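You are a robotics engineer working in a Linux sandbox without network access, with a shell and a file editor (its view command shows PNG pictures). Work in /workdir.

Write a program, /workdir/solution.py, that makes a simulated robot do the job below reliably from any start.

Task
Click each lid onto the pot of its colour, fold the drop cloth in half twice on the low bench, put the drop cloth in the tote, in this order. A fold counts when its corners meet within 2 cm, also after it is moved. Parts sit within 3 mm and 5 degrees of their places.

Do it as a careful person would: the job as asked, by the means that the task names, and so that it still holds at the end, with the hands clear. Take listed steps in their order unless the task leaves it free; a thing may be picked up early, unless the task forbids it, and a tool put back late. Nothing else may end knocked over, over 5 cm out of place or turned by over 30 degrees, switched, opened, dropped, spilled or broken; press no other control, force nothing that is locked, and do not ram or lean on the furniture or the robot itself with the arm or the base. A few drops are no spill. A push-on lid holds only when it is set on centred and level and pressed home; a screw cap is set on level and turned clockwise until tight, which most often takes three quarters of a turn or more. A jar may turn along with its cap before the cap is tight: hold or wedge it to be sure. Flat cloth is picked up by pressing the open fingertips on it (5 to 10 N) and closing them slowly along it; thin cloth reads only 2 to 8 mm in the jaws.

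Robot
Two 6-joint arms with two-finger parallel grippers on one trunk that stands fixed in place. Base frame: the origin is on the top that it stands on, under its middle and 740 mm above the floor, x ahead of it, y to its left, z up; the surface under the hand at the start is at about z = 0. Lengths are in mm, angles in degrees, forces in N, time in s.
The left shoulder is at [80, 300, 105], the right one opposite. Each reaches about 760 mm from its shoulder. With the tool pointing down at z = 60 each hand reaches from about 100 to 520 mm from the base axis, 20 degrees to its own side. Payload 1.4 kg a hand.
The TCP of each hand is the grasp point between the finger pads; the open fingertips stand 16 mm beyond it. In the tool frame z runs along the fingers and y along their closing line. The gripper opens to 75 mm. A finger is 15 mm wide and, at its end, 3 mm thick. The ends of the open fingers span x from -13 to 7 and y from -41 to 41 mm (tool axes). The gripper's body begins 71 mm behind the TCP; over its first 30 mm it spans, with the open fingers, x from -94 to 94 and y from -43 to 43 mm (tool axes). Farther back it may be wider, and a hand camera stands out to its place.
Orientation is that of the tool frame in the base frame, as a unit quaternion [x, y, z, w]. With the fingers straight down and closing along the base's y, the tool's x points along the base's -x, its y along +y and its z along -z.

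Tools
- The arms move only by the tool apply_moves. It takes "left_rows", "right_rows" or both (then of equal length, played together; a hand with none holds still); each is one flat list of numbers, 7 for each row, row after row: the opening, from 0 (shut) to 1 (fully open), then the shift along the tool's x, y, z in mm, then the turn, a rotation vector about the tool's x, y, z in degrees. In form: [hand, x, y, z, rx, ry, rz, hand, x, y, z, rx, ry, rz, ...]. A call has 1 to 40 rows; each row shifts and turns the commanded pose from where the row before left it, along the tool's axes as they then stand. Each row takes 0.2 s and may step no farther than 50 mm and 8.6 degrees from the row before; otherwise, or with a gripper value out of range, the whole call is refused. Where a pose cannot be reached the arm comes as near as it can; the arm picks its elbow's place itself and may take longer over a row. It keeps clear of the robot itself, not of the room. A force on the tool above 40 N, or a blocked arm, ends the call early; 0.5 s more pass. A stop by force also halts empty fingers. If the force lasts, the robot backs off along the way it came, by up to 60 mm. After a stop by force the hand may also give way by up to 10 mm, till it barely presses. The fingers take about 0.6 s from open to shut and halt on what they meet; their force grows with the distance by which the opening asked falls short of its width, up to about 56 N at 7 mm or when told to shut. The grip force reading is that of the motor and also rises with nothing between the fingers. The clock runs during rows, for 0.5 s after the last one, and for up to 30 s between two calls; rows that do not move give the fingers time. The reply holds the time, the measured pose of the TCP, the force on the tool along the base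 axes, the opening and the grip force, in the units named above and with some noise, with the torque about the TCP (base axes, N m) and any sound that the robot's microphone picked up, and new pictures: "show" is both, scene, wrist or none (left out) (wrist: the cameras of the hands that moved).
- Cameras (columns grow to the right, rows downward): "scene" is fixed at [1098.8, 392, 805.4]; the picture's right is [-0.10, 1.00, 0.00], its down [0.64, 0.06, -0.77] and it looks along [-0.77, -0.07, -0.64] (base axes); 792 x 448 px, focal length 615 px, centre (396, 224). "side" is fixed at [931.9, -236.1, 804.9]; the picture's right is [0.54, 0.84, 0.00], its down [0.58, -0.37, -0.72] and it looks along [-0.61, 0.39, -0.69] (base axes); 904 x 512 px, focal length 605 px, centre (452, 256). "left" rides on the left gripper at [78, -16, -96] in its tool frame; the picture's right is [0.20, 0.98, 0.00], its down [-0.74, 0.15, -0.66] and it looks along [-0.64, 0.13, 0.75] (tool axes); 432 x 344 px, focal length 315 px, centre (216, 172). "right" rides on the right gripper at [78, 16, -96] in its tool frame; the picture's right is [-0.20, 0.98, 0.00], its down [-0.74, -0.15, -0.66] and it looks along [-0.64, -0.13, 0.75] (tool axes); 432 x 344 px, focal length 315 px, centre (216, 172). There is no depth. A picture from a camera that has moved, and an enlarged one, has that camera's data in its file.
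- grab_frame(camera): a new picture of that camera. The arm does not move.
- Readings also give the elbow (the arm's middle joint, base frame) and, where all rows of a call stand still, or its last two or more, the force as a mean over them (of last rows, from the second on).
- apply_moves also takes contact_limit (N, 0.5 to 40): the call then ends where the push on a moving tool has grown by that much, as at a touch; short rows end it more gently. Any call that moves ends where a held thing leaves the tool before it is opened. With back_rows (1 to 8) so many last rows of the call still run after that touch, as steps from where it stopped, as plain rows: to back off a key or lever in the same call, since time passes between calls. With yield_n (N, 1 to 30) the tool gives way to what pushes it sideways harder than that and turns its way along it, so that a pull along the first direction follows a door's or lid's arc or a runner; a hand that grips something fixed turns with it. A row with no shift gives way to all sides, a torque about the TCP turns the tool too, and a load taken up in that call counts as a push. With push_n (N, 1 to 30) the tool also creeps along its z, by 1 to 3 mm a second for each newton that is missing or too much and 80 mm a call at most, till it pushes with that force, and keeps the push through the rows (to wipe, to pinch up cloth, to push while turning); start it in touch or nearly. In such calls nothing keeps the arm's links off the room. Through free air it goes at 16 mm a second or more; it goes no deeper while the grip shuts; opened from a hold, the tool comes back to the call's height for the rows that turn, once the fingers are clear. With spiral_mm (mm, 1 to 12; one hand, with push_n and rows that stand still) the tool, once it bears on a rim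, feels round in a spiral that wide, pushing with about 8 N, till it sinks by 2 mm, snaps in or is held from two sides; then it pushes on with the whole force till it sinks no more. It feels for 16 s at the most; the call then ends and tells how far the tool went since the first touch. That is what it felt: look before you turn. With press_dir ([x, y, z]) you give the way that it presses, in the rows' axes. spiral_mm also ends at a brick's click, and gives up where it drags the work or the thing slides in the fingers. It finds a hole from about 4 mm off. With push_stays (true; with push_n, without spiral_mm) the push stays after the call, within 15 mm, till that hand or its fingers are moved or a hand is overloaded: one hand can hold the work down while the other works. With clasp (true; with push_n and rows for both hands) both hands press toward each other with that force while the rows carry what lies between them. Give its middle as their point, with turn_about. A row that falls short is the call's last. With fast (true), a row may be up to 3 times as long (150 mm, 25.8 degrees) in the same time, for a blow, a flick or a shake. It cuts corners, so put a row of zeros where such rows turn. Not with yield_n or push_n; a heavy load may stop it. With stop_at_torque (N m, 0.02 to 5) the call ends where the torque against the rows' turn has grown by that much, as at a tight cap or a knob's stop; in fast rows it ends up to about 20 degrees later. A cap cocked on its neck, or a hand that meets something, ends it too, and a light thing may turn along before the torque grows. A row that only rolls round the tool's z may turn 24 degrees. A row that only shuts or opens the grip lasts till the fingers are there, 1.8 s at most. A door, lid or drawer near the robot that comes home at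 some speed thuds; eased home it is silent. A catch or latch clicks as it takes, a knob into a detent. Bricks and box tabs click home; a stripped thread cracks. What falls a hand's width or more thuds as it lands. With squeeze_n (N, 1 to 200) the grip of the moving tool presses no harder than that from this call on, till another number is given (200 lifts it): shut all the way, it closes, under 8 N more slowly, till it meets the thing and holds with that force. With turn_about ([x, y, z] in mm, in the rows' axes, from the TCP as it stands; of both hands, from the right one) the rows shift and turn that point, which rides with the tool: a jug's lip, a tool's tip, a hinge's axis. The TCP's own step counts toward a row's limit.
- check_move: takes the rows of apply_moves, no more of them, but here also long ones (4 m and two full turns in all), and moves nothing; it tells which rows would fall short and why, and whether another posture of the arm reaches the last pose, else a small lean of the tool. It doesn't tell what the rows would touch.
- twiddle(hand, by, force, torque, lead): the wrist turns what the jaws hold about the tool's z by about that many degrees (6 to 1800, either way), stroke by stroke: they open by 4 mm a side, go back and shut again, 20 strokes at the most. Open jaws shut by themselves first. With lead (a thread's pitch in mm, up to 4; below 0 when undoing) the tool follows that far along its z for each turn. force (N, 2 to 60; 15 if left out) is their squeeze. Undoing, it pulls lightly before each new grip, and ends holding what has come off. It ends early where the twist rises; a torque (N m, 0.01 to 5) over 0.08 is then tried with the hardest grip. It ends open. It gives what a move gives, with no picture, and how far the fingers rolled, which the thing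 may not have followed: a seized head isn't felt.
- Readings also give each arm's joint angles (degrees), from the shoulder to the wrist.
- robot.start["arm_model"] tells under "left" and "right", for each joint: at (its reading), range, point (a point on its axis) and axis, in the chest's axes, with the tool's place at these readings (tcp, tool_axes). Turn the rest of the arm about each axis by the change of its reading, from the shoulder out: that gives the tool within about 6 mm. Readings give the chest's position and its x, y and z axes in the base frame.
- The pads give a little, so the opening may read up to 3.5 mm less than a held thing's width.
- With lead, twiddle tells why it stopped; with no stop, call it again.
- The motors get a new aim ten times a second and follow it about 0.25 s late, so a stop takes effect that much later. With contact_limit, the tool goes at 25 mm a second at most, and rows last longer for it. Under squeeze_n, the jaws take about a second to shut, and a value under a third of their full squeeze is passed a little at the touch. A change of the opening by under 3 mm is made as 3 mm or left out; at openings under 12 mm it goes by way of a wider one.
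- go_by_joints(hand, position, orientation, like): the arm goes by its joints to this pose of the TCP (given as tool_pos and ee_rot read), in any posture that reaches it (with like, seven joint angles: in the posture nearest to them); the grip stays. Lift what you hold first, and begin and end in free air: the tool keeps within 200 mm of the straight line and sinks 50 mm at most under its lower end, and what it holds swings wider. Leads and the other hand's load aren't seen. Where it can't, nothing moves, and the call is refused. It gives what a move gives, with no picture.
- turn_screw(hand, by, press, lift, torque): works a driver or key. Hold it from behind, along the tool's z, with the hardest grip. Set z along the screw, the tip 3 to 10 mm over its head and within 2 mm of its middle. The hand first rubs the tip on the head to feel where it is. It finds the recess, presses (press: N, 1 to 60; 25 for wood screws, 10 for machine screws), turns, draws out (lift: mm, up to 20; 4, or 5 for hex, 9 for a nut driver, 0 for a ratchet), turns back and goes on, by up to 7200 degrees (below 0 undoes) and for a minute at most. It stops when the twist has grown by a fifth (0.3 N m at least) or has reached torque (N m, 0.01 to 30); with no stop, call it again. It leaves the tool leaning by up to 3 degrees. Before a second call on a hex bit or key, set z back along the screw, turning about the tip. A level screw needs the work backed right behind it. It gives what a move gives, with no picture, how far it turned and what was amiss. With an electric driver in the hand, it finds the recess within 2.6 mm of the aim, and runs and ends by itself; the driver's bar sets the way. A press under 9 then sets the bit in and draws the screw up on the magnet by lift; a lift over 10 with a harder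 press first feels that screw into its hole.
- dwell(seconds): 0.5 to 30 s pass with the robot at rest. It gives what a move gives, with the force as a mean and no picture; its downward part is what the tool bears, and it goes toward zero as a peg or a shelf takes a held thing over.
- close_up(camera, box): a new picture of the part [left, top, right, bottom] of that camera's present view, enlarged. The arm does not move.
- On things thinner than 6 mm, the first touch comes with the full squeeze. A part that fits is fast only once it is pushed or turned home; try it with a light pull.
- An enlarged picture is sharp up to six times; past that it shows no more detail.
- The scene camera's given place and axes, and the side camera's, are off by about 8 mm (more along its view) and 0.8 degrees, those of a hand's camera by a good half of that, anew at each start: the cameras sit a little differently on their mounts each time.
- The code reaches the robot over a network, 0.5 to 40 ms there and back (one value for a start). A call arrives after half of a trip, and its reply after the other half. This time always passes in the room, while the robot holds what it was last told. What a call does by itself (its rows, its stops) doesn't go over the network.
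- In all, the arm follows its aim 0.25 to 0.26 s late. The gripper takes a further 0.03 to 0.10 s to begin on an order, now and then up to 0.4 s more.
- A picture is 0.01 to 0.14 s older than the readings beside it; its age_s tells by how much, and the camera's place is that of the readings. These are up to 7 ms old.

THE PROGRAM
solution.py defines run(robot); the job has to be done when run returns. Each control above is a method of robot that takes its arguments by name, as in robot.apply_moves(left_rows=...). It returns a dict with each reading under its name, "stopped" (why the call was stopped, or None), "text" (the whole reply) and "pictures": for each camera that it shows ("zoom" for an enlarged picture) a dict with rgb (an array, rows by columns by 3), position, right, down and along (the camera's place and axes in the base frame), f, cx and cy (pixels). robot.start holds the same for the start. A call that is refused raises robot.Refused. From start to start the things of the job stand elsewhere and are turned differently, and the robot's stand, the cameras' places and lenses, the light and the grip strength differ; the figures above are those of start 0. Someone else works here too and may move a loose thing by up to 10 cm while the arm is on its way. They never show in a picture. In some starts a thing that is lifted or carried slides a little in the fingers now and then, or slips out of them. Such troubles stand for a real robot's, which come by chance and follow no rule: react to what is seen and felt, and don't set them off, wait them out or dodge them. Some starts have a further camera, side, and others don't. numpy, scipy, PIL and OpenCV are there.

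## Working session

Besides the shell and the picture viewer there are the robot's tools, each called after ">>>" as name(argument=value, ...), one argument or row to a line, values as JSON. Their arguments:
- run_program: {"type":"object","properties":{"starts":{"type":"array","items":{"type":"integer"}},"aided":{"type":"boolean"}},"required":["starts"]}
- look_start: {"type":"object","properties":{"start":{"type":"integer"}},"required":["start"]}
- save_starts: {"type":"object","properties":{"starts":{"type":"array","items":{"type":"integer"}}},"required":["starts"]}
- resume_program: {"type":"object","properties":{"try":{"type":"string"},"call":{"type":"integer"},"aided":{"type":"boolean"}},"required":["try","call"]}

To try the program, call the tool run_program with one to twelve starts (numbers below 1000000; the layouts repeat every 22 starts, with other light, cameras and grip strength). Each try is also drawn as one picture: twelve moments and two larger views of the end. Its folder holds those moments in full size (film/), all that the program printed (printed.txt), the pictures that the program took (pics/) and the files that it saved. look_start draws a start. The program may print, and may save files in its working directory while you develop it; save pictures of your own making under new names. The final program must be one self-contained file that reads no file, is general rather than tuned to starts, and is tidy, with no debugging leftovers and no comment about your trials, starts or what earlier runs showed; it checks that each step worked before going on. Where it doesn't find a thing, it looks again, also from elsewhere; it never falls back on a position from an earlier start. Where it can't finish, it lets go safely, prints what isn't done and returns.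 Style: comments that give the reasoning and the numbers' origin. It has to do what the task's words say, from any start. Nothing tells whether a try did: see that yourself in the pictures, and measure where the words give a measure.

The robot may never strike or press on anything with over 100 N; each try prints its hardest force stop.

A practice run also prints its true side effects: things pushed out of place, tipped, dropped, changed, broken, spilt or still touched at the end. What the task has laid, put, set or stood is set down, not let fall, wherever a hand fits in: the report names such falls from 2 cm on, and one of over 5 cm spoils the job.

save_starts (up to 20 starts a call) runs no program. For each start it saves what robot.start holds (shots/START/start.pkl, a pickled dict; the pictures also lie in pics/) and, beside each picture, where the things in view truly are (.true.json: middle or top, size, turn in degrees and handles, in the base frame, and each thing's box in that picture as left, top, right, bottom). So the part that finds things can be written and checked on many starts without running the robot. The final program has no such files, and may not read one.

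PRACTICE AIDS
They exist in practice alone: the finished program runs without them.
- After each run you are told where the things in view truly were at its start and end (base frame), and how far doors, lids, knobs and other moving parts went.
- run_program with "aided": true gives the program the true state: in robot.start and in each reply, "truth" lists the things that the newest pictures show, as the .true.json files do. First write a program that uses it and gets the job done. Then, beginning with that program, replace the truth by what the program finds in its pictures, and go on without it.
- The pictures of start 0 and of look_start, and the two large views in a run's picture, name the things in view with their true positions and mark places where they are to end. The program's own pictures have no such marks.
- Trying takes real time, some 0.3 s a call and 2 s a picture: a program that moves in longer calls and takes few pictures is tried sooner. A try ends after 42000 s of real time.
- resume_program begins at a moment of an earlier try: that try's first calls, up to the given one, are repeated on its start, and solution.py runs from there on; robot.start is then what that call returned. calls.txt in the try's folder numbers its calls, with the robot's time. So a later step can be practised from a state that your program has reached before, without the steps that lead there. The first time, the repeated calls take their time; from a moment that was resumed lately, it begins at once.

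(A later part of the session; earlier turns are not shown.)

```bash
cd /workdir; cat src/f_hands.py
```

```text
# ----------------------------------------------------------------------------
# Handling cloth: where the fingertips go matters, the hand's attitude less
# ----------------------------------------------------------------------------

def posture(arm, tip, wish, seed, rounds=4):
    """Joint angles near the seed that bring the fingertips there, with the tool's axes as
    near to the wish as the joints' ranges let them be."""
    q = seed.copy()
    low, high = arm.ends(9 * DEG)
    high[2] = 45 * DEG  # bent further, the elbow brings the hand too near the arm's foot
    for _ in range(rounds):
        points, axes, tool = arm.chain(q)
        at = points[6] + tool @ TIP
        excess = np.clip(q, low, high) - q
        # Weights in mm per radian: attitude, joint ends, size of the step.
        slopes = np.vstack([np.cross(axes, at - points[:6]).T, 8 * axes.T,
                            np.diag(40.0 * (excess != 0)), 6 * np.eye(6)])
        misfit = np.r_[tip - at, 8 * to_rotvec(wish @ tool.T), 40 * excess, np.zeros(6)]
        step = np.linalg.lstsq(slopes, misfit, rcond=None)[0]
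        q += step / max(1, np.abs(step).max() / (4 * DEG))
    return q


def through(stops, count):
    """So many points on each leg of the way through these stops."""
    return np.vstack([np.linspace(a, b, count + 1)[1:] for a, b in zip(stops, stops[1:])])


def yaw_of(tool):
    """The yaw of tool_axes."""
    return heading(tool[..., 1]) - np.pi / 2


def shortfall(value, wanted, least):
    """A cost that grows as a value falls below what is wanted; endless below the least."""
    return np.where(value < least, np.inf, np.maximum(wanted - value, 0))


class Layer:
    """Cloth that lies anywhere on the bench up to this height."""

    def __init__(self, height):
        self.height = height

    def distance(self, points):
        return points[..., 2] - self.height


class Drape:
    """Cloth that hangs from a hand."""

    def __init__(self, tip):
        self.tip = tip

    def distance(self, points):
        return post_distance(points, self.tip, 45, self.tip[2] - 20)


class Hands(LidFitter):
    # -- planning -------------------------------------------------------------

    def from_front(self, points):
        """How far these places lie from the bench's front edge, 230 mm beyond the board's middle."""
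        return self.board_pose[0][0] + 230 - points[..., 0]

    def room(self, points):
        """How far these places lie from all that stands on the bench, and from its front edge."""
        # The board is 310 by 170 mm. What stands on it keeps 15 mm from its edge.
        middle, yaw = self.board_pose
        above, points = points[..., 2] > 25, at_height(points, 0)
        gaps = [box_distance(points, middle, yaw, [155, 85, 999]) + 15 * above,
                self.from_front(points), points[..., 0] + 60, norm(points) - 60]
        gaps += [box_distance(points, at_height(arm.base, 0), 0, [45, 105, 999])
                 for arm in self.arms]
        gaps += [norm(points - at_height(lid.place, 0)) - Lid.RADIUS for lid in self.lids.values()]
        if self.tote:
            gaps.append(box_distance(points, self.tote.place, heading(self.tote.axes[:, 0]),
                                     np.r_[Tote.HALF, 999]))
        return np.min(gaps, 0)

    def room_for_fingers(self, places, tools, opening):
        return np.minimum(*(self.room(places + side * (opening / 2 + 4) * tools[..., 1])
                            for side in (-1, 1)))

    def strain_aloft(self, arm, tips):
        """The cost of holding the fingertips at these places (N, 3) in the air."""
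        leans = np.arange(0, 121, 12)
        tools = tool_axes(heading(tips - arm.base)[:, None] + 0 * leans, leans * DEG)
        q = arm.for_tip(tips[:, None], tools)
        cost = shortfall(arm.room_in_joints(q) / DEG, 20, 8) / 2 + leans / 60
        q = q[np.arange(len(q)), cost.argmin(1)]
        return (cost.min(1) + shortfall(self.clearance(arm, q, 0), 45, 15) / 10
                + shortfall(norm((tips - arm.base)[:, :2]), 270, 205) / 20)

    def strain_at_bench(self, arm, places, yaws, spread=30, both_ways=False, least_lean=-20,
                        opening=50, alone=False):
        """For each place the cost and the tool axes of the easiest way to touch it, facing
        within so many degrees of its yaw (or, both ways, of the opposite one)."""
        places, yaws = np.atleast_2d(places), np.atleast_1d(yaws)
        single = len(places) == 1
        off, back, lean = grid(np.arange(-spread, spread + 1, 5 if single else 15),
                               np.arange(1 + both_ways),
                               np.arange(least_lean, 41, 5 if single else 10))
        tools = tool_axes(yaws[:, None] + (off + 180 * back) * DEG, lean * DEG + 0 * yaws[:, None])
        q = np.array([arm.for_tip(places[:, None] + up * UP, tools) for up in (0, 45)])
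        cost = shortfall(arm.room_in_joints(q).min(0) / DEG, 14, 4)
        cost += np.abs(lean - 8) / 8 + np.abs(off) / 5 + 4 * back
        cost += shortfall(self.room_for_fingers(places[:, None], tools, opening), 25, 10) / 3
        rows, best = np.arange(len(places))[:, None], np.argsort(cost)[:, :150 if single else 5]
        q, cost = q[:, rows, best], cost[rows, best]
        cost += shortfall(self.clearance(arm, q[0], opening, touch=30), 25, 4) / 3
        if single and not alone:
            cost += shortfall(self.gap_between(arm, q).min(0), 35, 8) / 3
        return cost.min(1), tools[rows[:, 0], best[rows[:, 0], cost.argmin(1)]]

    def plan_touch(self, arm, place, yaw, **options):
        cost, tools = self.strain_at_bench(arm, place, yaw, **options)
        if np.isinf(cost[0]):
            raise Trouble(f"the cloth lies out of the {arm.name} hand's reach")
        return tools[0]

    # -- moving ---------------------------------------------------------------

    def tip_path(self, arm, tips, wish=None):
        """A joint path along these fingertip places. The attitude goes over to a new wish,
        and as the hand rises to fingers that point outward, which reach highest."""
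        # The wrist cannot hold the hand up right in front of its own foot.
        out = (tips - arm.base) * [1, 1, 0]
        tips = tips + unit(out) * np.maximum(np.minimum(215, 120 + tips[:, 2] / 2) - norm(out), 0)[:, None]
        old, arm.wish = arm.wish, arm.wish if wish is None else wish
        lows = pose_line((UP, old), (UP, arm.wish), len(tips) + 1)[1][1:]
        highs = tool_axes(heading(tips - arm.base), 70 * DEG + 0 * tips[:, 2])
        share = np.clip((tips[:, 2:] - 130) / 380, 0, 1)
        path = [arm.q]
        for tip, axes in zip(tips, lows @ from_rotvec(to_rotvec(lows.swapaxes(1, 2) @ highs) * share)):
            path.append(posture(arm, tip, axes, path[-1]))
        place, tool = arm.forward(np.array(path[1:]))
        if norm(place + tool @ TIP - tips).max() > 15:
            raise Trouble(f"the {arm.name} arm cannot reach")

    def carry(self, ways, wishes=None, speed=150.0, rest=0, ease=(2, 3)):
        """Moves these arms' fingertips together through their stops."""
        paths = {arm: self.tip_path(arm, through([arm.tip, *stops], max(4, 48 // len(stops))),
                                    (wishes or {}).get(arm)) for arm, stops in ways.items()}
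        arm = next(iter(paths))
        note('carry', {a.name: ways[a][-1] for a in ways}, 'gap', self.gap_between(arm, paths[arm], paths.get(self.other(arm))).min(), 'clear', [int(self.clearance(a, paths[a], touch=60).min()) for a in paths])
        if not self.follow(paths, speed, rest, ease):
            raise Trouble(f"the cloth was not carried through: {self.stop}")

    def among(self, cloth, move):
        """Makes a free move that also keeps off the cloth."""
        things, self.things = self.things, self.things + cloth
        try:
            return move()
        finally:
            self.things = things

    def look_at(self, arm, target, yaw, cloth, distance=270):
        """A picture of a place from about that far, as steep as can be, facing about this way;
        None if the camera cannot get there."""
        off, lean, far = grid(np.arange(-90, 91, 15), np.arange(-25, 46, 10),
                              np.arange(220, 461, 40))
        tools, mount = tool_axes(yaw + off * DEG, lean * DEG), self.mounts[arm]
        sight = tools @ (mount.ray(mount.size * [0.5, 0.28]) @ mount.tool)
        q = arm.inverse(target - far[:, None] * sight - tools @ mount.mount[0], tools)
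        cost = np.abs(off) / 12 + np.abs(far - distance) / 30 + 12 * (1 + sight[:, 2])
        cost += shortfall(arm.room_in_joints(q) / DEG, 12, 4)

        def go():
            free = np.flatnonzero(self.is_free(arm, q, 20))
            for k in free[np.argsort(cost[free])][:8]:
                path = self.route(arm, q[k])
                if path is not None and self.follow({arm: path}, 260):
                    return self.hand_shot(arm)
            return None

        return self.among(cloth, go)

    def squeeze_on(self, arm, place, tool, force=7.0):
        """From just above: presses the open fingertips on the cloth and shuts them slowly."""
        self.straight(arm, place + 7 * UP - tool @ TIP, tool, speed=50, rest=1)
        self.settle(arm, place + 6 * UP, 3, 3)
        self.dip(arm, arm.tip[2] - place[2])
        rest = arm.aim
        self.bear(arm, -force * UP, rest)
        note('pressed', arm.tip - place, self.reply[arm.name + '_force'], 'level', np.arcsin(arm.pose[1][2, 1]) / DEG)
        # The press reads 14 N at most. More means that a finger stands on something.
        if self.reply[arm.name + "_force"][2] > 18:
            self.bear(arm, 0 * UP, rest, 2)
            return False
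        # Under squeeze_n the jaws shut slowly, and then keep squeezing as the cloth gives.
        # Rows that stand quite still would each wait for the fingers.
        stir = np.outer(np.arange(8) % 2, np.eye(6)[5]) * 0.3 * DEG
        if not self.send({arm: arm.aim + stir}, {arm: np.zeros(8)}, squeeze_n=50):
            self.bear(arm, -force * UP, rest)
            self.send({arm: [arm.aim] * 2}, squeeze_n=50)
        self.bear(arm, 0 * UP, rest, 2)
        arm.wish = tool
        note('shut', arm.tip - place, arm.opening, arm.squeeze)
        return arm.opening >= 0.6  # empty jaws read 0, a single layer about 1.5 mm
```

```bash
cd /workdir; cat src/h_spread.py
```

```text
# ----------------------------------------------------------------------------
# Spreading the crumpled cloth: getting the two corners of a short edge in hand
# ----------------------------------------------------------------------------

LONG, SHORT = 480.0, 330.0  # the cloth's sides
DIAGONAL = np.hypot(LONG, SHORT)
# A hanging corner tucks itself under unless it is dragged from its first touch: the hands go
# 1.6 times as far ahead as they sink. These are the ends of their way: ahead of where the corner
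# comes to lie, and up from where it just touches the bench.
FLAP_WAY = ((-100, 32), (125, -108))
GENTLY = (3, 6)  # easing out over a whole swing of the cloth leaves it hanging still
ALOFT = 540.0  # held this high, a long edge hangs clear of the pots
ANY_WAY = {"spread": 45, "both_ways": True}  # how a hand may face where that doesn't matter


class Hold:
    """How a hand has pinched a corner, relative to the corner's bisector. A pinch cannot turn
    over, so only one of the corner's edges can run to the other hand without a twist. The hold
    is fit if that one is known to be the short edge."""

    def __init__(self, arm, corner):
        self.neat, self.fit = corner.flat, False
        self.inset = (arm.tip - corner.place) @ turn(2, corner.inward) * [1, 1, 0]
        self.yaw = wrap(yaw_of(arm.pose[1]) - corner.inward)
        self.setbacks = 0


class Frames:
    """Places on the bench with a way ahead; across runs from the far arm's side to the near
    arm's. Indexing picks some of them."""

    def __init__(self, origin, yaw, side):
        self.origin, self.yaw, self.side = origin, yaw, side

    def __getitem__(self, index):
        return Frames(self.origin[index], self.yaw[index], self.side)

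    def __call__(self, ahead, across=0.0, up=0.0):
        ahead, across, up = (np.asarray(length)[..., None] for length in (ahead, across, up))
        return (self.origin + ahead * along(self.yaw)
                + across * self.side * along(self.yaw + np.pi / 2) + up * UP)

    def measure(self, place):
        """How far ahead and across a place lies."""
        return ((place - self.origin) @ turn(2, self.yaw))[:2] * [1, self.side]


def cheapest(frames, *stages):
    """The frame with the least sum of three costs. Each stage thins out the field for the
    next, dearer one."""
    total = np.zeros(len(frames.yaw))
    for stage, most in zip(stages, (None, 1000, 1)):
        total = total + stage(frames)
        best = np.argsort(total)[:np.isfinite(total).sum()][:most]
        if not len(best):
            raise Trouble("the arms find no room for the cloth")
        frames, total = frames[best], total[best]
    note('frame', frames.origin[0], frames.yaw[0] / DEG, 'cost', total[0])
    return frames[0]


def outermost(places, way):
    """The tip of a patch of cloth in this direction, taken as a corner."""
    tip = places[(places @ way).argmax()]
    near = places[norm(places - tip) < 35]
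    return Corner(tip, heading(unit(near.mean(0) - tip) - 0.4 * way))


class Spreader(Hands):
    # The cloth is worked on between board and tote. The arm next to that place is called the
    # near one; the far one only just gets there.
    @cached_property
    def middle(self):
        if not self.tote:
            raise Trouble("the tote is not in sight")
        return at_height((self.board + self.tote.place) / 2, 0)

    @cached_property
    def near(self):
        return min(self.arms, key=lambda arm: norm(arm.base - self.middle))

    @property
    def far(self):
        return self.other(self.near)

    def frames(self, yaws):
        x, y, yaw = grid(np.arange(130, 620, 20.0), self.middle[1] + np.arange(-400, 401, 20),
                         yaws * DEG)
        return Frames(np.c_[x, y, 0 * x], yaw, self.near.side)

    def chart(self, shot, centre, half=150, step=1.25):
        keep(self, shot)
        return Chart(shot, at_height(centre, 0), half, self.room, step)

    def drapes(self, height):
        return [Layer(height)] + [Drape(arm.tip) for arm in self.arms if arm.hold]

    # -- taking hold and letting go -------------------------------------------

    def approach(self, arm, corner, inset, **options):
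        """Brings the open fingers over a corner. Gives their attitude and the close view."""
        opening = 2 * inset + 17
        place = corner.place + inset * along(corner.inward)
        tool = self.plan_touch(arm, place, corner.inward, opening=opening, **options)
        self.set_jaws({arm: opening}, 2)
        self.among(self.drapes(35), lambda: self.travel(arm, arm.for_tip(place + 42 * UP, tool)))
        return tool, self.chart(self.hand_shot(arm), corner.place, 80, 0.75)

    def pinch(self, arm, corner, tool, inset):
        """Scoops a corner up: the fingertips stand on the bench to both sides of it."""
        note('pinch', arm.name, corner, 'yaw', yaw_of(tool) / DEG, 'lean', np.arccos(-tool[2, 2]) / DEG)
        place = corner.place + inset * along(corner.inward)
        if self.room_for_fingers(place, tool, arm.opening) > 8 and self.squeeze_on(arm, place, tool):
            arm.hold = Hold(arm, corner)
        else:
            self.let_go([arm])
        return arm.hold is not None

    def take_end(self, arm, end, **options):
        """Pinches an end of the cloth, whatever its shape; after a miss, farther in."""
        for inset in (20, 45):
            tool, chart = self.approach(arm, end, 20, **options)
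            seen = self.find_end(chart, end.place, end.inward, 30)
            if seen and (seen.flat or not end.flat):
                end = seen
            if inset > 20:
                end = Corner(end.place + (inset - 20) * along(end.inward), end.inward)
            if self.pinch(arm, end, tool, 20):
                return
        raise Trouble("the fingers missed the cloth")

    def try_corner(self, arm, corner, inset, layered, **options):
        """Pinches a corner if it looks right from close by too. Gives it, or None."""
        try:
            tool, chart = self.approach(arm, corner, inset, **options)
        except Trouble as trouble:
            note('no approach', corner, trouble)
            return None
        corners = chart.corners(corner.place, 30, corner.inward, 32 * DEG)
        note('close', corners)
        for close in corners[:1]:
            if close.flat or close.square and (corner.flat or layered):
                close.hems = np.maximum(close.hems, corner.hems)
                if self.pinch(arm, close, tool, inset):
                    return close
        return None

    def take_corner(self, arm, places, wanted=None, insist=False, inset=20, layered=False, **options):
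        """Looks at these places in turn, and pinches the first flat corner that is wanted, or
        else, unless it insists, another. Where layers cover each other's stitches, a square
        outline has to do."""
        def candidates():
            others = []
            for place in places:
                self.set_jaws({arm: JAW})
                shot = self.look_at(arm, place, heading(place - arm.base), self.drapes(70), 300)
                corners = self.chart(shot, place, 180).corners(place, 160, 0, np.pi) if shot else []
                note('corners', arm.name, place, corners)
                for corner in corners:
                    if corner.likely or layered and corner.square:
                        if not wanted or wanted(corner):
                            yield corner
                        elif not insist:
                            others.append(corner)
            yield from sorted(others, key=lambda corner: not corner.flat)

        tried = []
        for corner in candidates():
            if all(norm(corner.place - place) > 25 for place in tried):
                tried.append(corner.place)
                taken = self.try_corner(arm, corner, inset, layered, **(options or ANY_WAY))
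                if taken:
                    return taken
        return None

    def let_go(self, arms):
        self.set_jaws({arm: 45 for arm in arms})
        for arm in arms:
            arm.hold, arm.dropped = None, arm.tip
        self.carry({arm: [arm.tip + 15 * UP, at_height(arm.tip, max(arm.tip[2] + 20, 110))]
                    for arm in arms}, speed=120)

    def put_down(self, arm):
        """Lowers what this hand holds onto free bench, and lets go."""
        other = self.other(arm)
        if not other.hold:
            self.among(self.drapes(100), lambda: self.park(at_height(arm.tip, 0)[None], [other]))
        places = self.frames(np.zeros(1)).origin
        cost = (norm(places - at_height(arm.tip, 0)) / 40
                + shortfall(self.room(places), 60 + arm.tip[2] / 4, 20) / 8)
        for up in (50, min(arm.tip[2], 450)):
            cost += self.strain_aloft(arm, places + up * UP)
        if other.hold:
            cost += shortfall(norm((places - other.tip)[:, :2]), 280, 0) / 10
        for _ in range(3):
            place = places[cost.argmin()]
            cost += 20 * (norm(places - place) < 80)
            if arm.opening < 0.4 or arm.tip[2] < 70 and self.room(arm.tip) > 0:
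                break
            with suppress(Trouble):
                self.carry({arm: [at_height(place, arm.tip[2]), place + 50 * UP]})
        with suppress(Trouble):
            self.let_go([arm])

    def regroup(self):
        """After a setback the better hold, if it is a true corner, gets one more attempt."""
        for arm in self.arms:
            if arm.opening < 0.4:
                arm.hold = None
        holders = [arm for arm in (self.near, self.far) if arm.hold]
        for arm in sorted(holders, key=lambda arm: (arm.hold.fit, arm.hold.neat)):
            arm.hold.setbacks += 1
            if self.other(arm).hold or not arm.hold.neat or arm.hold.setbacks > 2:
                self.put_down(arm)

    # -- the cloth as it lies ---------------------------------------------------

    def find_cloth(self):
        """The places on the bench that the cloth covers."""
        field = square_round(self.middle, 300, 60, 0)
        self.among([Layer(100)], lambda: self.park(field[self.room(field) > 0]))
        shots = self.fixed_shots(box_corners(self.middle + 30 * UP, [300, 400, 30]))
        places = cloth_places([self.chart(shot, self.middle, 440, 3) for shot in shots])
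        centre = places.mean(0) if len(places) > 200 else self.middle
        radial = heading(centre - self.near.base)
        self.set_jaws({self.near: JAW})
        shots += [self.look_at(self.near, centre, radial + off * DEG, [Layer(100)], 460)
                  for off in (-60, 60)]
        return cloth_places([self.chart(shot, centre, 340, 2.5) for shot in shots if shot])

    def take_any_end(self):
        """The near hand takes a flat corner, or else a thin end that sticks out: that is
        likely a single layer close to a corner."""
        arm, places = self.near, self.find_cloth()
        if len(places) < 400:
            raise Trouble("the cloth is not in sight")
        centre, options = places.mean(0), []
        for way in RING[::2]:
            end = outermost(places, way)
            place = end.place + 20 * along(end.inward)
            # Behind the heap an end may be only its top; the end last held has led nowhere.
            cost = ((norm(places - end.place) < 70).sum() / 40 - norm(end.place - centre) / 20
                    + 3 * way @ unit(centre - arm.base) + shortfall(self.room(place), 40, 15)
                    + shortfall(norm(end.place - arm.dropped), 130, 0) / 3
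                    + self.strain_at_bench(arm, place, end.inward, opening=60, **ANY_WAY)[0][0] / 4)
            options.append((cost, end))
        ends = []
        for cost, end in sorted(options, key=lambda option: option[0]):
            if cost < np.inf and all(norm(end.place - other.place) > 110 for other in ends):
                ends.append(end)
        if self.take_corner(arm, [end.place for end in ends[:4]]):
            return
        for end in ends[:3]:
            with suppress(Trouble):
                return self.take_end(arm, self.look_for_end(arm, end, 40) or end, **ANY_WAY)
        raise Trouble("no end of the cloth is to be had")

    def find_end(self, chart, near, inward, reach):
        """The cloth's end that points against this heading: a flat corner, or just its tip."""
        places = cloth_places([chart])
        places = places[norm(places - near) < reach + 35]
        if len(places) * chart.step ** 2 < 300:
            return None
        tip = outermost(places, -along(inward))
        flat = [c for c in chart.corners(tip.place, 100, inward, 96 * DEG) if c.flat]
        return min(flat, key=lambda corner: norm(corner.place - tip.place), default=tip)

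    def look_for_end(self, arm, expected, reach):
        """Follows the cloth's end with the camera, till it is in the middle of the view."""
        self.set_jaws({arm: JAW})
        end, place = None, expected.place
        for _ in range(3):
            shot = self.look_at(arm, place, expected.inward, self.drapes(60), 300)
            end = shot and self.find_end(self.chart(shot, place, 190), place, expected.inward, reach)
            if not end or norm(end.place - place) < 50 or norm(end.place - expected.place) > 150:
                break
            place = end.place
        return end

    # -- the tail: the lowest point of hanging cloth is at or near a corner -----

    def plan_tail(self, holder, taker, length):
        def lying(f):
            return sum(shortfall(self.room(f(ahead)), 80, least) for ahead, least
                       in ((-60, 10), (0, 45), (150, -20))) / 10

        def holding(f):
            return (self.strain_aloft(holder, f(-70, 0, length + 20))
                    + self.strain_aloft(holder, f(240, 0, length - 190))
                    + np.abs(wrap(f.yaw - heading(f(0) - taker.base))) / (15 * DEG)
                    + shortfall(-norm(f(0) - at_height(taker.base, 0)), -480, -580) / 10)

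        def taking(f):
            return sum(self.strain_at_bench(taker, f(ahead), f.yaw)[0] for ahead in (-30, 60)) / 2

        return cheapest(self.frames(np.arange(-90, 91, 15)), lying, holding, taking)

    def take_tail(self, holder):
        """Hangs the cloth from one hand and drags its tail onto the bench for the other. Gives
        about how much cloth is between them."""
        taker = self.other(holder)
        length = DIAGONAL - 40 if holder.hold.neat else 480 if holder.opening < 3.3 else 380
        for _ in range(3):
            frame = self.plan_tail(holder, taker, length)
            self.among(self.drapes(100), lambda: self.park(frame(0)[None], [taker]))
            self.carry({holder: [holder.tip + 50 * UP, frame(-70, 0, min(length + 100, 570))]}, speed=220)
            self.shake(np.cross(UP, unit(at_height(holder.tip - holder.base, 0))))
            self.carry({holder: [frame(-70, 0, length + 20)]}, rest=8)
            self.carry({holder: [frame(90, 0, length - 75), frame(240, 0, length - 190)]}, speed=130)
            end = self.look_for_end(taker, Corner(frame(0), frame.yaw), 150)
            # A tail that has not touched the bench shows beyond the hand, or not at all.
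            ahead = (end.place - frame(0)) @ along(frame.yaw) if end else 170
            length = np.clip(length - min(ahead, 170), 280, DIAGONAL)
            note('tail', frame(0), end, 'ahead', ahead, 'length', length)
            if ahead < 110:
                with suppress(Trouble):
                    self.take_end(taker, end, **ANY_WAY)
                    return length
        raise Trouble("the cloth's tail is not to be had")

    # -- two hands ------------------------------------------------------------

    def stretch(self, least):
        """Takes the hands apart in the air till the cloth holds them back, and shakes it out.
        Gives their distance."""
        far, near = self.far, self.near
        # Between the arms, and ahead enough for both to be at ease.
        frame = Frames(np.array([380, near.side * (250 - least) / 3, ALOFT]), 0.0, near.side)
        goals = {far: frame(0), near: frame(0, least)}
        self.carry({arm: [arm.tip + 45 * UP * (arm.tip[2] < 400), goal] for arm, goal in goals.items()},
                   {arm: tool_axes(heading(goal - arm.base)) for arm, goal in goals.items()},
                   speed=200, rest=1)
        self.shake(along(0.0))
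        span = norm(near.tip - far.tip)
        while span < DIAGONAL:
            self.carry({near: [near.tip + frame(0, 24) - frame(0)]}, speed=90, rest=1)
            gain, span = norm(near.tip - far.tip) - span, norm(near.tip - far.tip)
            if gain < 13:
                break
        self.carry({near: [near.tip + frame(0, -50) - frame(0)]})
        self.shake(along(0.0))
        return span

    def shake(self, way):
        """Swings the cloth to and fro near its own pace of about once a second. That throws
        off a flap that hangs over the held edge."""
        beats, aims = np.array([1, 0, -1, 0] * 3 + [0] * 4), {}
        for arm in (arm for arm in self.arms if arm.hold):
            strokes = {0: np.zeros(6)}
            for beat in (1, -1):
                q = arm.q
                for reach in np.arange(1, 6) * 22:
                    farther = posture(arm, arm.tip + beat * reach * way, arm.pose[1], q)
                    if np.abs(farther - arm.q).max() > 28 * DEG or not self.is_free(arm, farther)[0]:
                        break
                    q = farther
                strokes[beat] = q - arm.q
            aims[arm] = [arm.aim + strokes[beat] for beat in beats]
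            note('shake', arm.name, [int(norm(arm.forward(arm.q + strokes[b])[0] - arm.pose[0])) for b in (1, -1)])
        self.send(aims, fast=True)
        if any(arm.opening < 0.4 for arm in aims):
            raise Trouble("the cloth has slipped out")

    def plan_flap(self, taker, holds, inward):
        """The origin is where the corner comes to lie; inward is its bisector in the frame."""
        def lying(f):
            clear = sum(shortfall(self.room(f(*at)), wanted, least) for at, wanted, least in (
                ((-90, 0), 40, 5), ((0, 0), 90, 45), ((80, -70), 40, -10), ((80, 70), 40, -10)))
            # Where it hangs at first, the cloth has to keep off the trunk and the arms' feet.
            line = np.linspace(*(across for across, _ in holds.values()), 3)
            return (clear + sum(shortfall(f(FLAP_WAY[0][0], at)[:, 0], 190, 110)
                                + shortfall(self.from_front(f(200, at)), 50, -np.inf) / 4 for at in line)) / 8

        def holding(f):
            return sum(self.strain_aloft(arm, f(ahead, across, max(up + rise, 50)))
                       for arm, (across, up) in holds.items() for ahead, rise in FLAP_WAY
                       ) + shortfall(-norm(f(0) - at_height(taker.base, 0)), -460, -580) / 12

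        def taking(f):
            return sum(self.strain_at_bench(taker, f(*at), f.yaw + f.side * inward)[0]
                       for at in ((-30, 0), (45, 40), (45, -40))) / 3

        return cheapest(self.frames(np.arange(-40, 41, 10)), lying, holding, taking)

    def way_to_rest(self, arm, frame, across):
        """Lays the hand's end of the cloth down beyond the flap, if need be on pots or tote."""
        ahead, share, up = grid(np.arange(120, 301, 20), [1, 0.85, 0.7, 0.55], [50, 105, 140])
        places = frame(ahead, share * across, up)
        cost = (self.strain_aloft(arm, places) + up / 30 + 10 * (1 - share)
                + np.abs(ahead - 110 - 0.5 * arm.tip[2]) / 25
                + shortfall(self.from_front(places), 60, -np.inf) / 8
                + np.where(up < 100, shortfall(self.room(places), 60, 30) / 8, 0))
        place = places[cost.argmin()]
        return [at_height(place, max(place[2], min(arm.tip[2], 105))), place]

    def regrip(self, taker, holds, inward, wanted):
        """Drags a hanging corner onto the bench, where it lies flat; one hand lets go and takes
        it. holds: how far across and up from that corner each hand is."""
        frame = self.plan_flap(taker, holds, inward)
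        (back, high), (ahead, low) = FLAP_WAY
        above = np.clip(ALOFT - max(up for _, up in holds.values()), high, high + 50)
        self.carry({arm: [frame(back, across, up + above)] for arm, (across, up) in holds.items()},
                   speed=200, rest=2, ease=GENTLY)
        see(self, 'hang')
        self.carry({arm: [frame(back + 1, across, up + high), frame(ahead, across, max(up + low, 50))]
                    for arm, (across, up) in holds.items()}, speed=170)
        self.carry({arm: self.way_to_rest(arm, frame, across) for arm, (across, _) in holds.items()
                    if arm is taker or arm.tip[2] > 230})
        see(self, 'flaps')
        self.let_go([taker])
        toward = np.sign(holds[taker][0] - holds[self.other(taker)][0])
        places = [frame(-25), frame(80, -70 * toward), frame(0, 110 * toward), frame(-90, -50 * toward),
                  frame(60, 210 * toward)]
        corner = self.take_corner(taker, places, lambda corner: wanted(corner, frame),
                                  inset=18, spread=30)
        if not corner:
            raise Trouble("no corner of the cloth lies flat")
        note('landed', (corner.place - frame(0)) @ turn(2, frame.yaw), wanted(corner, frame))
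        return wanted(corner, frame)

    def take_flap(self, taker, span, edge):
        """One hand takes the corner that a short edge joins to the other hand's. That edge hangs
        at right angles to a held long edge, else at the angle that the span leaves it. Raising
        the taker lifts the other corners off the bench, and brings the far hand nearer."""
        keeper, way = self.other(taker), 1 if taker is self.near else -1
        if edge and span < LONG + 10:
            angle, tilt, length = 90 * DEG, 20 * DEG, SHORT - 11
        else:
            angle = np.arccos(np.clip(SHORT / (span + 30), SHORT / DIAGONAL, 0.77))
            tilt, length = (8 if taker is self.near else 20) * DEG, SHORT - 25  # a round ridge
        holds = {keeper: length * np.array([-way * np.cos(angle - tilt), np.sin(angle - tilt)])}
        holds[taker] = holds[keeper] + max(span - 25, 230) * np.array([way * np.cos(tilt), np.sin(tilt)])
        self.regrip(taker, holds, way * (angle - tilt - 45 * DEG), lambda corner, frame: (
            norm(corner.place - taker.dropped) > 110 and norm(corner.place - keeper.tip) < SHORT + 25))

    def take_lower_corner(self, taker, span):
        """A fit hand changes to the corner at the end of its long edge. Laid down, that one shows
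        its other face, so the new hold is fit as well, and diagonal to the other hand's."""
        way = 1 if taker is self.far else -1
        holds = {taker: (0, LONG - 11), self.other(taker): (way * max(span - 15, 230), LONG - 11)}
        meant = self.regrip(taker, holds, way * 45 * DEG,
                            lambda corner, frame: norm(corner.place - frame(20)) < 130)
        taker.hold.fit = meant

    def take_short_edge(self):
        """From the cloth as it lies or is held to its hanging untwisted by a short edge. A hand
        that takes a short edge's other end is fit by that; the hand that waits is not changed."""
        far, near = self.far, self.near
        if not (far.hold or near.hold):
            self.take_any_end()
            see(self, 'end')
        least, fresh = 250, None
        if not (far.hold and near.hold):
            least = np.clip(self.take_tail(near if near.hold else far) - 130, 230, 450)
            see(self, 'tail %d' % least)
        for _ in range(7):
            span = self.stretch(least)
            short = span < SHORT + 50
            if short and fresh:
                fresh.hold.fit = True
            see(self, 'span %d' % span)
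            fit = [arm for arm in (near, far) if arm.hold.fit]
            if short and len(fit) == 2:
                return
            if short and fit:
                self.take_lower_corner(fit[0], span)
                fresh = None
            else:
                edge, fresh = fresh is not None, far if near.hold.fit else near
                self.take_flap(fresh, span, edge)
            least = np.clip(norm(near.tip - far.tip) - 50, 250, 420)
        raise Trouble("the cloth does not open out")
```

```bash
cd /workdir; cat src/i_fold.py
```

```text
# ----------------------------------------------------------------------------
# Folding: the cloth hangs by one edge, its lower half is dragged onto the bench,
# and the hands come back over it to the lower edge.
# ----------------------------------------------------------------------------

HALF_LONG = LONG / 2 - 4  # the bend takes up a little
NARROW = {"least_lean": 28}  # hands on a narrow edge have to lean away from each other


def fit_edge(charts, frame, width):
    """The frame near this one whose open edge and sides part cloth from wood best, or None."""
    ahead, across, skew = grid(np.arange(-100, 171, 5), np.arange(-70, 71, 5), np.arange(-32, 33, 2) * DEG)
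    frames = Frames(frame(ahead, width / 2 + across), frame.yaw + skew, frame.side)
    frames.origin = frames(0, -width / 2)
    if not charts:
        return None
    # 1 is cloth, -1 wood, 0 unseen.
    evidence = np.clip(sum(2 * chart.cloth - chart.seen for chart in charts), -1, 1)
    pairs = [((7, at), (-7, at)) for at in np.linspace(10, width - 10, 20)]
    pairs += [((at, side + way), (at, side - way)) for at in np.linspace(10, 100, 7)
              for side, way in ((0, 7), (width, -7))]
    fits = sum(np.maximum(np.minimum(charts[0].at(evidence, frames(*inner)),
                                     -charts[0].at(evidence, frames(*outer))), 0) for inner, outer in pairs)
    fits -= np.abs(across) / 60  # with no side in view, the cloth is where it was meant to be
    near = fits > fits.max() - 1
    note('fit', fits.max(), near.sum(), frames.origin[near].mean(0), frames.origin[near].std(0), frames.yaw[near].mean() / DEG)
    if fits.max() < 8:
        return None
    return Frames(frames.origin[near].mean(0), frames.yaw[near].mean(), frame.side)


class Folder(Spreader):
    # A frame's origin is the far hand's corner of the open edge; the fold lies ahead.

    def inward(self, arm, frame):
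        """The bisector of the open edge's corner on this arm's side."""
        return frame.yaw + (1 if arm is self.far else -1) * frame.side * np.pi / 4

    def frame_of(self, ends):
        """The frame whose open edge runs between these two places."""
        far, near, side = at_height(ends[self.far], 0), ends[self.near], self.near.side
        return Frames(far, heading(near - far) - side * np.pi / 2, side)

    def plan_fold(self, width, length, next_pinches, **options):
        """next_pinches: (arm, ahead, across, bisector, options) of what follows the fold."""
        ends = {self.far: 0, self.near: width}

        def lying(f):
            return sum(shortfall(self.room(f(ahead, across)), 50, 5)
                       for ahead in (-10, length / 4, length / 2 + 30) for across in (0, width)) / 8

        def holding(f):
            return sum(self.strain_aloft(arm, f(ahead, across, up)) for arm, across in ends.items()
                       for ahead, up in ((-50, length), (0.61 * length, 0.43 * length)))

        def taking(f):
            cost = sum(self.strain_at_bench(arm, f(ahead, across), self.inward(arm, f) + arm.hold.yaw, **options)[0]
                       for arm, across in ends.items() for ahead in (0, 40)) / 2
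            for arm, ahead, across, inward, how in next_pinches:
                cost += sum(self.strain_at_bench(arm, f(ahead + slide, across),
                                                 f.yaw + f.side * inward * DEG, **how)[0]
                            for slide in (0, 50)) / 3
            return cost

        return cheapest(self.frames(np.arange(-50, 51, 10)), lying, holding, taking)

    def carry_edge(self, frame, width, span, stops, sags=(0, 0), **options):
        """Takes the held edge through these places (ahead, up); each hand lower by its sag."""
        ways = {arm: [frame(ahead, (width + side * span) / 2, up - sag) for ahead, up in stops]
                for arm, side, sag in zip((self.far, self.near), (-1, 1), sags)}
        self.carry(ways, **options)

    def look_back(self, arm, frame, width):
        """The hand turns about its fingertips till its camera sees the lower edge."""
        yaw, lean, swing = grid(np.arange(60, 151, 10), np.arange(-30, 46, 10), np.arange(-45, 46, 10))
        inward = np.sign(self.inward(arm, frame) - frame.yaw)
        tools = tool_axes(frame.yaw + inward * yaw * DEG, lean * DEG, swing * DEG)
        q, mount = arm.for_tip(arm.tip, tools), self.mounts[arm]
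        edge = frame(*grid(np.array([-40, 20, 80]), np.linspace(-30, width + 30, 9)))
        seen = (edge - arm.tip) @ tools @ mount.tool.T + mount.tcp + mount.tool @ TIP
        # The shut fingers hide a wedge below their tips.
        across, down = np.moveaxis(mount.pixel(seen) - mount.pixel(mount.tcp + mount.tool @ TIP), -1, 0)
        share = (mount.shows(seen, 8) & (np.abs(across) > 0.6 * down + 15)).mean(1)
        cost = (30 * (1 - share) + yaw / 30 + np.hypot(lean, swing) / 20
                + shortfall(arm.room_in_joints(q) / DEG, 12, 5)
                + shortfall(self.gap_between(arm, q), 40, 20) / 4)
        best = cost.argmin()
        note('look back', arm.name, cost[best], share[best], yaw[best], lean[best], swing[best])
        if np.isfinite(cost[best]) and share[best] > 0.15:
            _, axes = pose_line(arm.pose, (arm.pose[0], tools[best]))
            path = arm.for_tip(arm.tip, axes)
            self.follow({arm: path if np.isfinite(path).all() else joint_line(arm.q, q[best])})
            return self.hand_shot(arm)
        return None

    def lay_lower_half(self, frame, width, span, hang, sags, wishes):
        """Gives the frame in which the lower edge has come to lie, if it shows."""
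        self.carry_edge(frame, width, span, [(-55, hang + 22)], sags, wishes=wishes, speed=180,
                        rest=3, ease=GENTLY)
        see(self, 'hang')
        self.carry_edge(frame, width, span, [(90, hang - 68), (0.6 * hang, 0.48 * hang)], sags, speed=160)
        shots = [self.look_back(arm, frame, width) for arm in (self.far, self.near)]
        charts = [self.chart(shot, frame(50, width / 2), width / 2 + 130, 2.5) for shot in shots if shot]
        see(self, 'half')
        return fit_edge(charts, frame, width)

    def take_edge(self, corners, **options):
        """Each hand takes the corner (place, bisector) that is meant for it. Gives them as seen."""
        taken = {}
        for arm, (place, inward) in corners.items():
            taken[arm] = self.take_corner(
                arm, [place, place + 50 * along(inward)],
                lambda c: norm(c.place - place) < 110 and abs(wrap(c.inward - inward)) < 40 * DEG,
                insist=True, spread=30, **options)
        if not all(taken.values()):
            raise Trouble("the cloth's edge does not lie flat")
        return taken

    def find_lower_corners(self, frame, width, span, layered):
        """The hands creep back toward the lower edge till their cameras have its corners."""
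        found = {}
        for ahead, up in ((50, 38), (30, 30), (10, 30)):
            self.carry_edge(frame, width, span, [(ahead, up)], speed=80)
            for arm, across in ((self.far, 0), (self.near, width)):
                chart = self.chart(self.hand_shot(arm), frame(0, across), 90, 0.75)
                corners = chart.corners(frame(0, across), 55, self.inward(arm, frame), 24 * DEG)
                note('lower', arm.name, frame(0, across), corners)
                corners = [c for c in corners if c.flat or c.square and (layered or c.likely)]
                if corners:
                    found[arm] = min(corners, key=lambda c: c.place @ along(c.inward))
            if len(found) == 2:
                break
        return found

    def fold(self, frame, width, length, layered=False):
        """Folds the held edge onto the lower one. Gives the corners where they meet."""
        options = NARROW if layered else {}
        arms = self.far, self.near
        span = width - sum(arm.hold.inset[0] for arm in arms) * np.sqrt(0.5)
        hang = length - 11
        wishes = {arm: self.plan_touch(arm, frame(25, across), self.inward(arm, frame) + arm.hold.yaw,
                                       alone=True, **options)
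                  for arm, across in zip(arms, (10, width - 10))}
        # Cloth leaves a raised hand upward and loops over, unless just its tip is pinched.
        sags = np.array([0.08 * hang * (arm.opening > 1.5) for arm in arms])
        aimed, lower = frame, {}
        for attempt in range(4):
            if attempt:
                self.carry_edge(aimed, width, span - 15, [(130, 0.75 * hang), (20, hang + 30)], sags,
                                wishes=wishes, speed=180)
            laid = self.lay_lower_half(aimed, width, span, hang, sags, wishes)
            if not laid:
                continue
            ahead, across = np.transpose([frame.measure(laid(0, at)) - [0, at] for at in (0, width)])
            note('laid', ahead, across, 'sags', sags)
            # A side that hangs short touches late, and so lands too far ahead.
            sags = np.clip(sags + ahead / 2, -10, 0.17 * hang)
            aimed = Frames(aimed(0, -across.mean()), frame.yaw, frame.side)
            if max(*np.abs(ahead), np.ptp(ahead), abs(across.mean())) > 35 + 15 * attempt:
                continue
            # On the way back the hands stay lower than they are ahead, which keeps the top layer taut.
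            self.carry_edge(laid, width, span, [(0.55 * hang, 0.45 * hang), (0.3 * hang, 0.24 * hang)], speed=130)
            lower = self.find_lower_corners(laid, width, span, layered)
            if len(lower) == 2:
                break
        else:
            # A hold that is twisted after all folds its side of the cloth over.
            for arm in self.arms:
                arm.hold.fit &= arm in lower
            return None
        tips = {arm: c.place + turn(2, c.inward) @ arm.hold.inset + 4 * UP for arm, c in lower.items()}
        self.carry({arm: [tip + 12 * UP, tip + 5 * UP] for arm, tip in tips.items()}, speed=50, rest=1)
        for arm, tip in tips.items():
            self.settle(arm, tip, 2, 3)
            note('placed', arm.name, arm.tip - tip, 'yaw off', wrap(yaw_of(arm.pose[1]) - lower[arm].inward - arm.hold.yaw) / DEG)
            keep(self, self.hand_shot(arm))
        see(self, 'placed')
        self.let_go(self.arms)
        see(self, 'folded')
        for arm, corner in lower.items():
            note('gap', arm.name, self.gap_at(arm, corner))
        return lower

    def gap_at(self, arm, corner):
        """How far from this lower corner the top one lies; None if it does not show."""
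        self.set_jaws({arm: JAW})
        for _ in range(2):
            shot = self.look_at(arm, corner.place + 15 * along(corner.inward), corner.inward, self.drapes(50), 220)
            if shot:
                top = self.chart(shot, corner.place, 100, 0.75).top_corner(corner)
                note('top at', top, 'lower', corner.place)
                return None if top is None else norm(top - corner.place)
            self.among(self.drapes(50), lambda: self.park(corner.place[None], [self.other(arm)]))
        return None

    def fold_once(self):
        far, near = self.far, self.near
        for _ in range(3):
            self.take_short_edge()
            save(self, 'short')
            frame = self.plan_fold(SHORT, LONG, [(near, 0, 0, 45, NARROW), (far, HALF_LONG, 0, 135, NARROW)])
            lower = self.fold(frame, SHORT, LONG)
            if lower:
                save(self, 'once')
                return lower
        raise Trouble("the cloth's lower edge does not lie flat")

    def fold_again(self, lower):
        far, near = self.far, self.near
        frame = self.frame_of({arm: corner.place for arm, corner in lower.items()})
        self.among(self.drapes(50), lambda: self.park(frame(0)[None], [near]))
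        taken = self.take_edge({far: (frame(HALF_LONG), frame.yaw + frame.side * 135 * DEG),
                                near: (frame(0), frame.yaw + frame.side * 45 * DEG)},
                               layered=True, **NARROW)
        for arm in self.arms:
            arm.hold.neat = False  # two layers are of no use for a fresh start
        width = norm(taken[far].place - taken[near].place)
        see(self, 'side %d' % width)
        frame = self.plan_fold(width, SHORT, [(self.stower, 0, width, -45, ANY_WAY)], **NARROW)
        self.carry({arm: [arm.tip + 60 * UP] for arm in self.arms})
        lower = self.fold(frame, width, SHORT, layered=True)
        if not lower:
            raise Trouble("the folded cloth does not lie flat")
        save(self, 'twice')
        return lower[near]

    # -- into the tote --------------------------------------------------------

    @property
    def stower(self):
        return min(self.arms, key=lambda arm: norm(arm.base - self.tote.place))

    def plan_stow(self, arm):
        """The frame of the folded cloth in the tote and the hand's attitude at its corners."""
        best = np.inf, None, None
        for flip, skew, ahead, across in itertools.product((-90, 90), (0, -6, 6), (0, -12, 12), (0, -12, 12)):
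            frame = Frames(self.tote.place * [1, 1, 0], heading(self.tote.axes[:, 0]) + (flip + skew) * DEG, self.near.side)
            frame.origin = frame(ahead - SHORT / 4, across - HALF_LONG / 2, Tote.FLOOR)
            inward = self.inward(self.near, frame)
            tip = frame(0, HALF_LONG, 8) + turn(2, inward) @ arm.hold.inset
            off, lean, swing = grid(np.arange(-30, 31, 10), np.arange(-20, 41, 10), np.arange(-30, 31, 10))
            tools = tool_axes(inward + arm.hold.yaw + off * DEG, lean * DEG, swing * DEG)
            q = arm.for_tip(tip, tools)
            cost = (np.abs(off) / 5 + np.abs(lean - 8) / 8 + np.abs(swing) / 5 + np.hypot(ahead, across) / 5 + abs(skew) / 2
                    + shortfall(arm.room_in_joints(q) / DEG, 16, 9)
                    + shortfall(self.clearance(arm, q, 40, touch=30, ignore=[self.tote]), 20, 4) / 3)
            centres, radii = arm.bulk(np.nan_to_num(q), 40)
            cost += shortfall((self.tote.distance(centres + 12 * UP * (radii < 6)[:, None]) - radii).min(-1), 14, 5)
            if cost.min() < best[0]:
                best = cost.min(), frame, tools[cost.argmin()]
        if best[1] is None:
            raise Trouble("the tote stands out of reach")
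        note('stow', best[0], best[1].origin, best[1].yaw / DEG)
        return best[1:]

    def stow(self, corner):
        """One hand pinches the four corners together, so that they cannot part, and drags the
        cloth into the tote from one end to the other."""
        arm = self.stower
        self.among(self.drapes(50), lambda: self.park(corner.place[None], [self.other(arm)]))
        if not self.take_corner(arm, [corner.place], lambda c: norm(c.place - corner.place) < 40,
                                insist=True, inset=22, layered=True):
            raise Trouble("the folded cloth's corners are not to be had")
        arm.hold.neat = False
        frame, tool = self.plan_stow(arm)
        tip = frame(0, HALF_LONG, 8) + turn(2, self.inward(self.near, frame)) @ arm.hold.inset
        tail = frame(SHORT / 2, 0)
        hang, way = norm(tail - tip), unit(at_height(tip - tail, 0))
        high = hang + Tote.HEIGHT + 30
        self.carry({arm: [arm.tip + 0.3 * hang * along(corner.inward) + 0.5 * hang * UP,
                          at_height(arm.tip + 0.5 * hang * along(corner.inward), high)]})
        see(self, 'lifted')
        self.carry({arm: [at_height(tail + 20 * way, high)]}, {arm: tool}, speed=180, rest=6)
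        see(self, 'over')
        self.carry({arm: [tail + 20 * way + hang * UP, tail + hang * (0.45 * way + 0.62 * UP),
                          tail + hang * (0.85 * way + 0.25 * UP), tip + 6 * UP]}, speed=100, rest=1)
        self.settle(arm, tip, 3, 2)
        see(self, 'in')
        self.let_go([arm])
        see(self, 'stowed')
```

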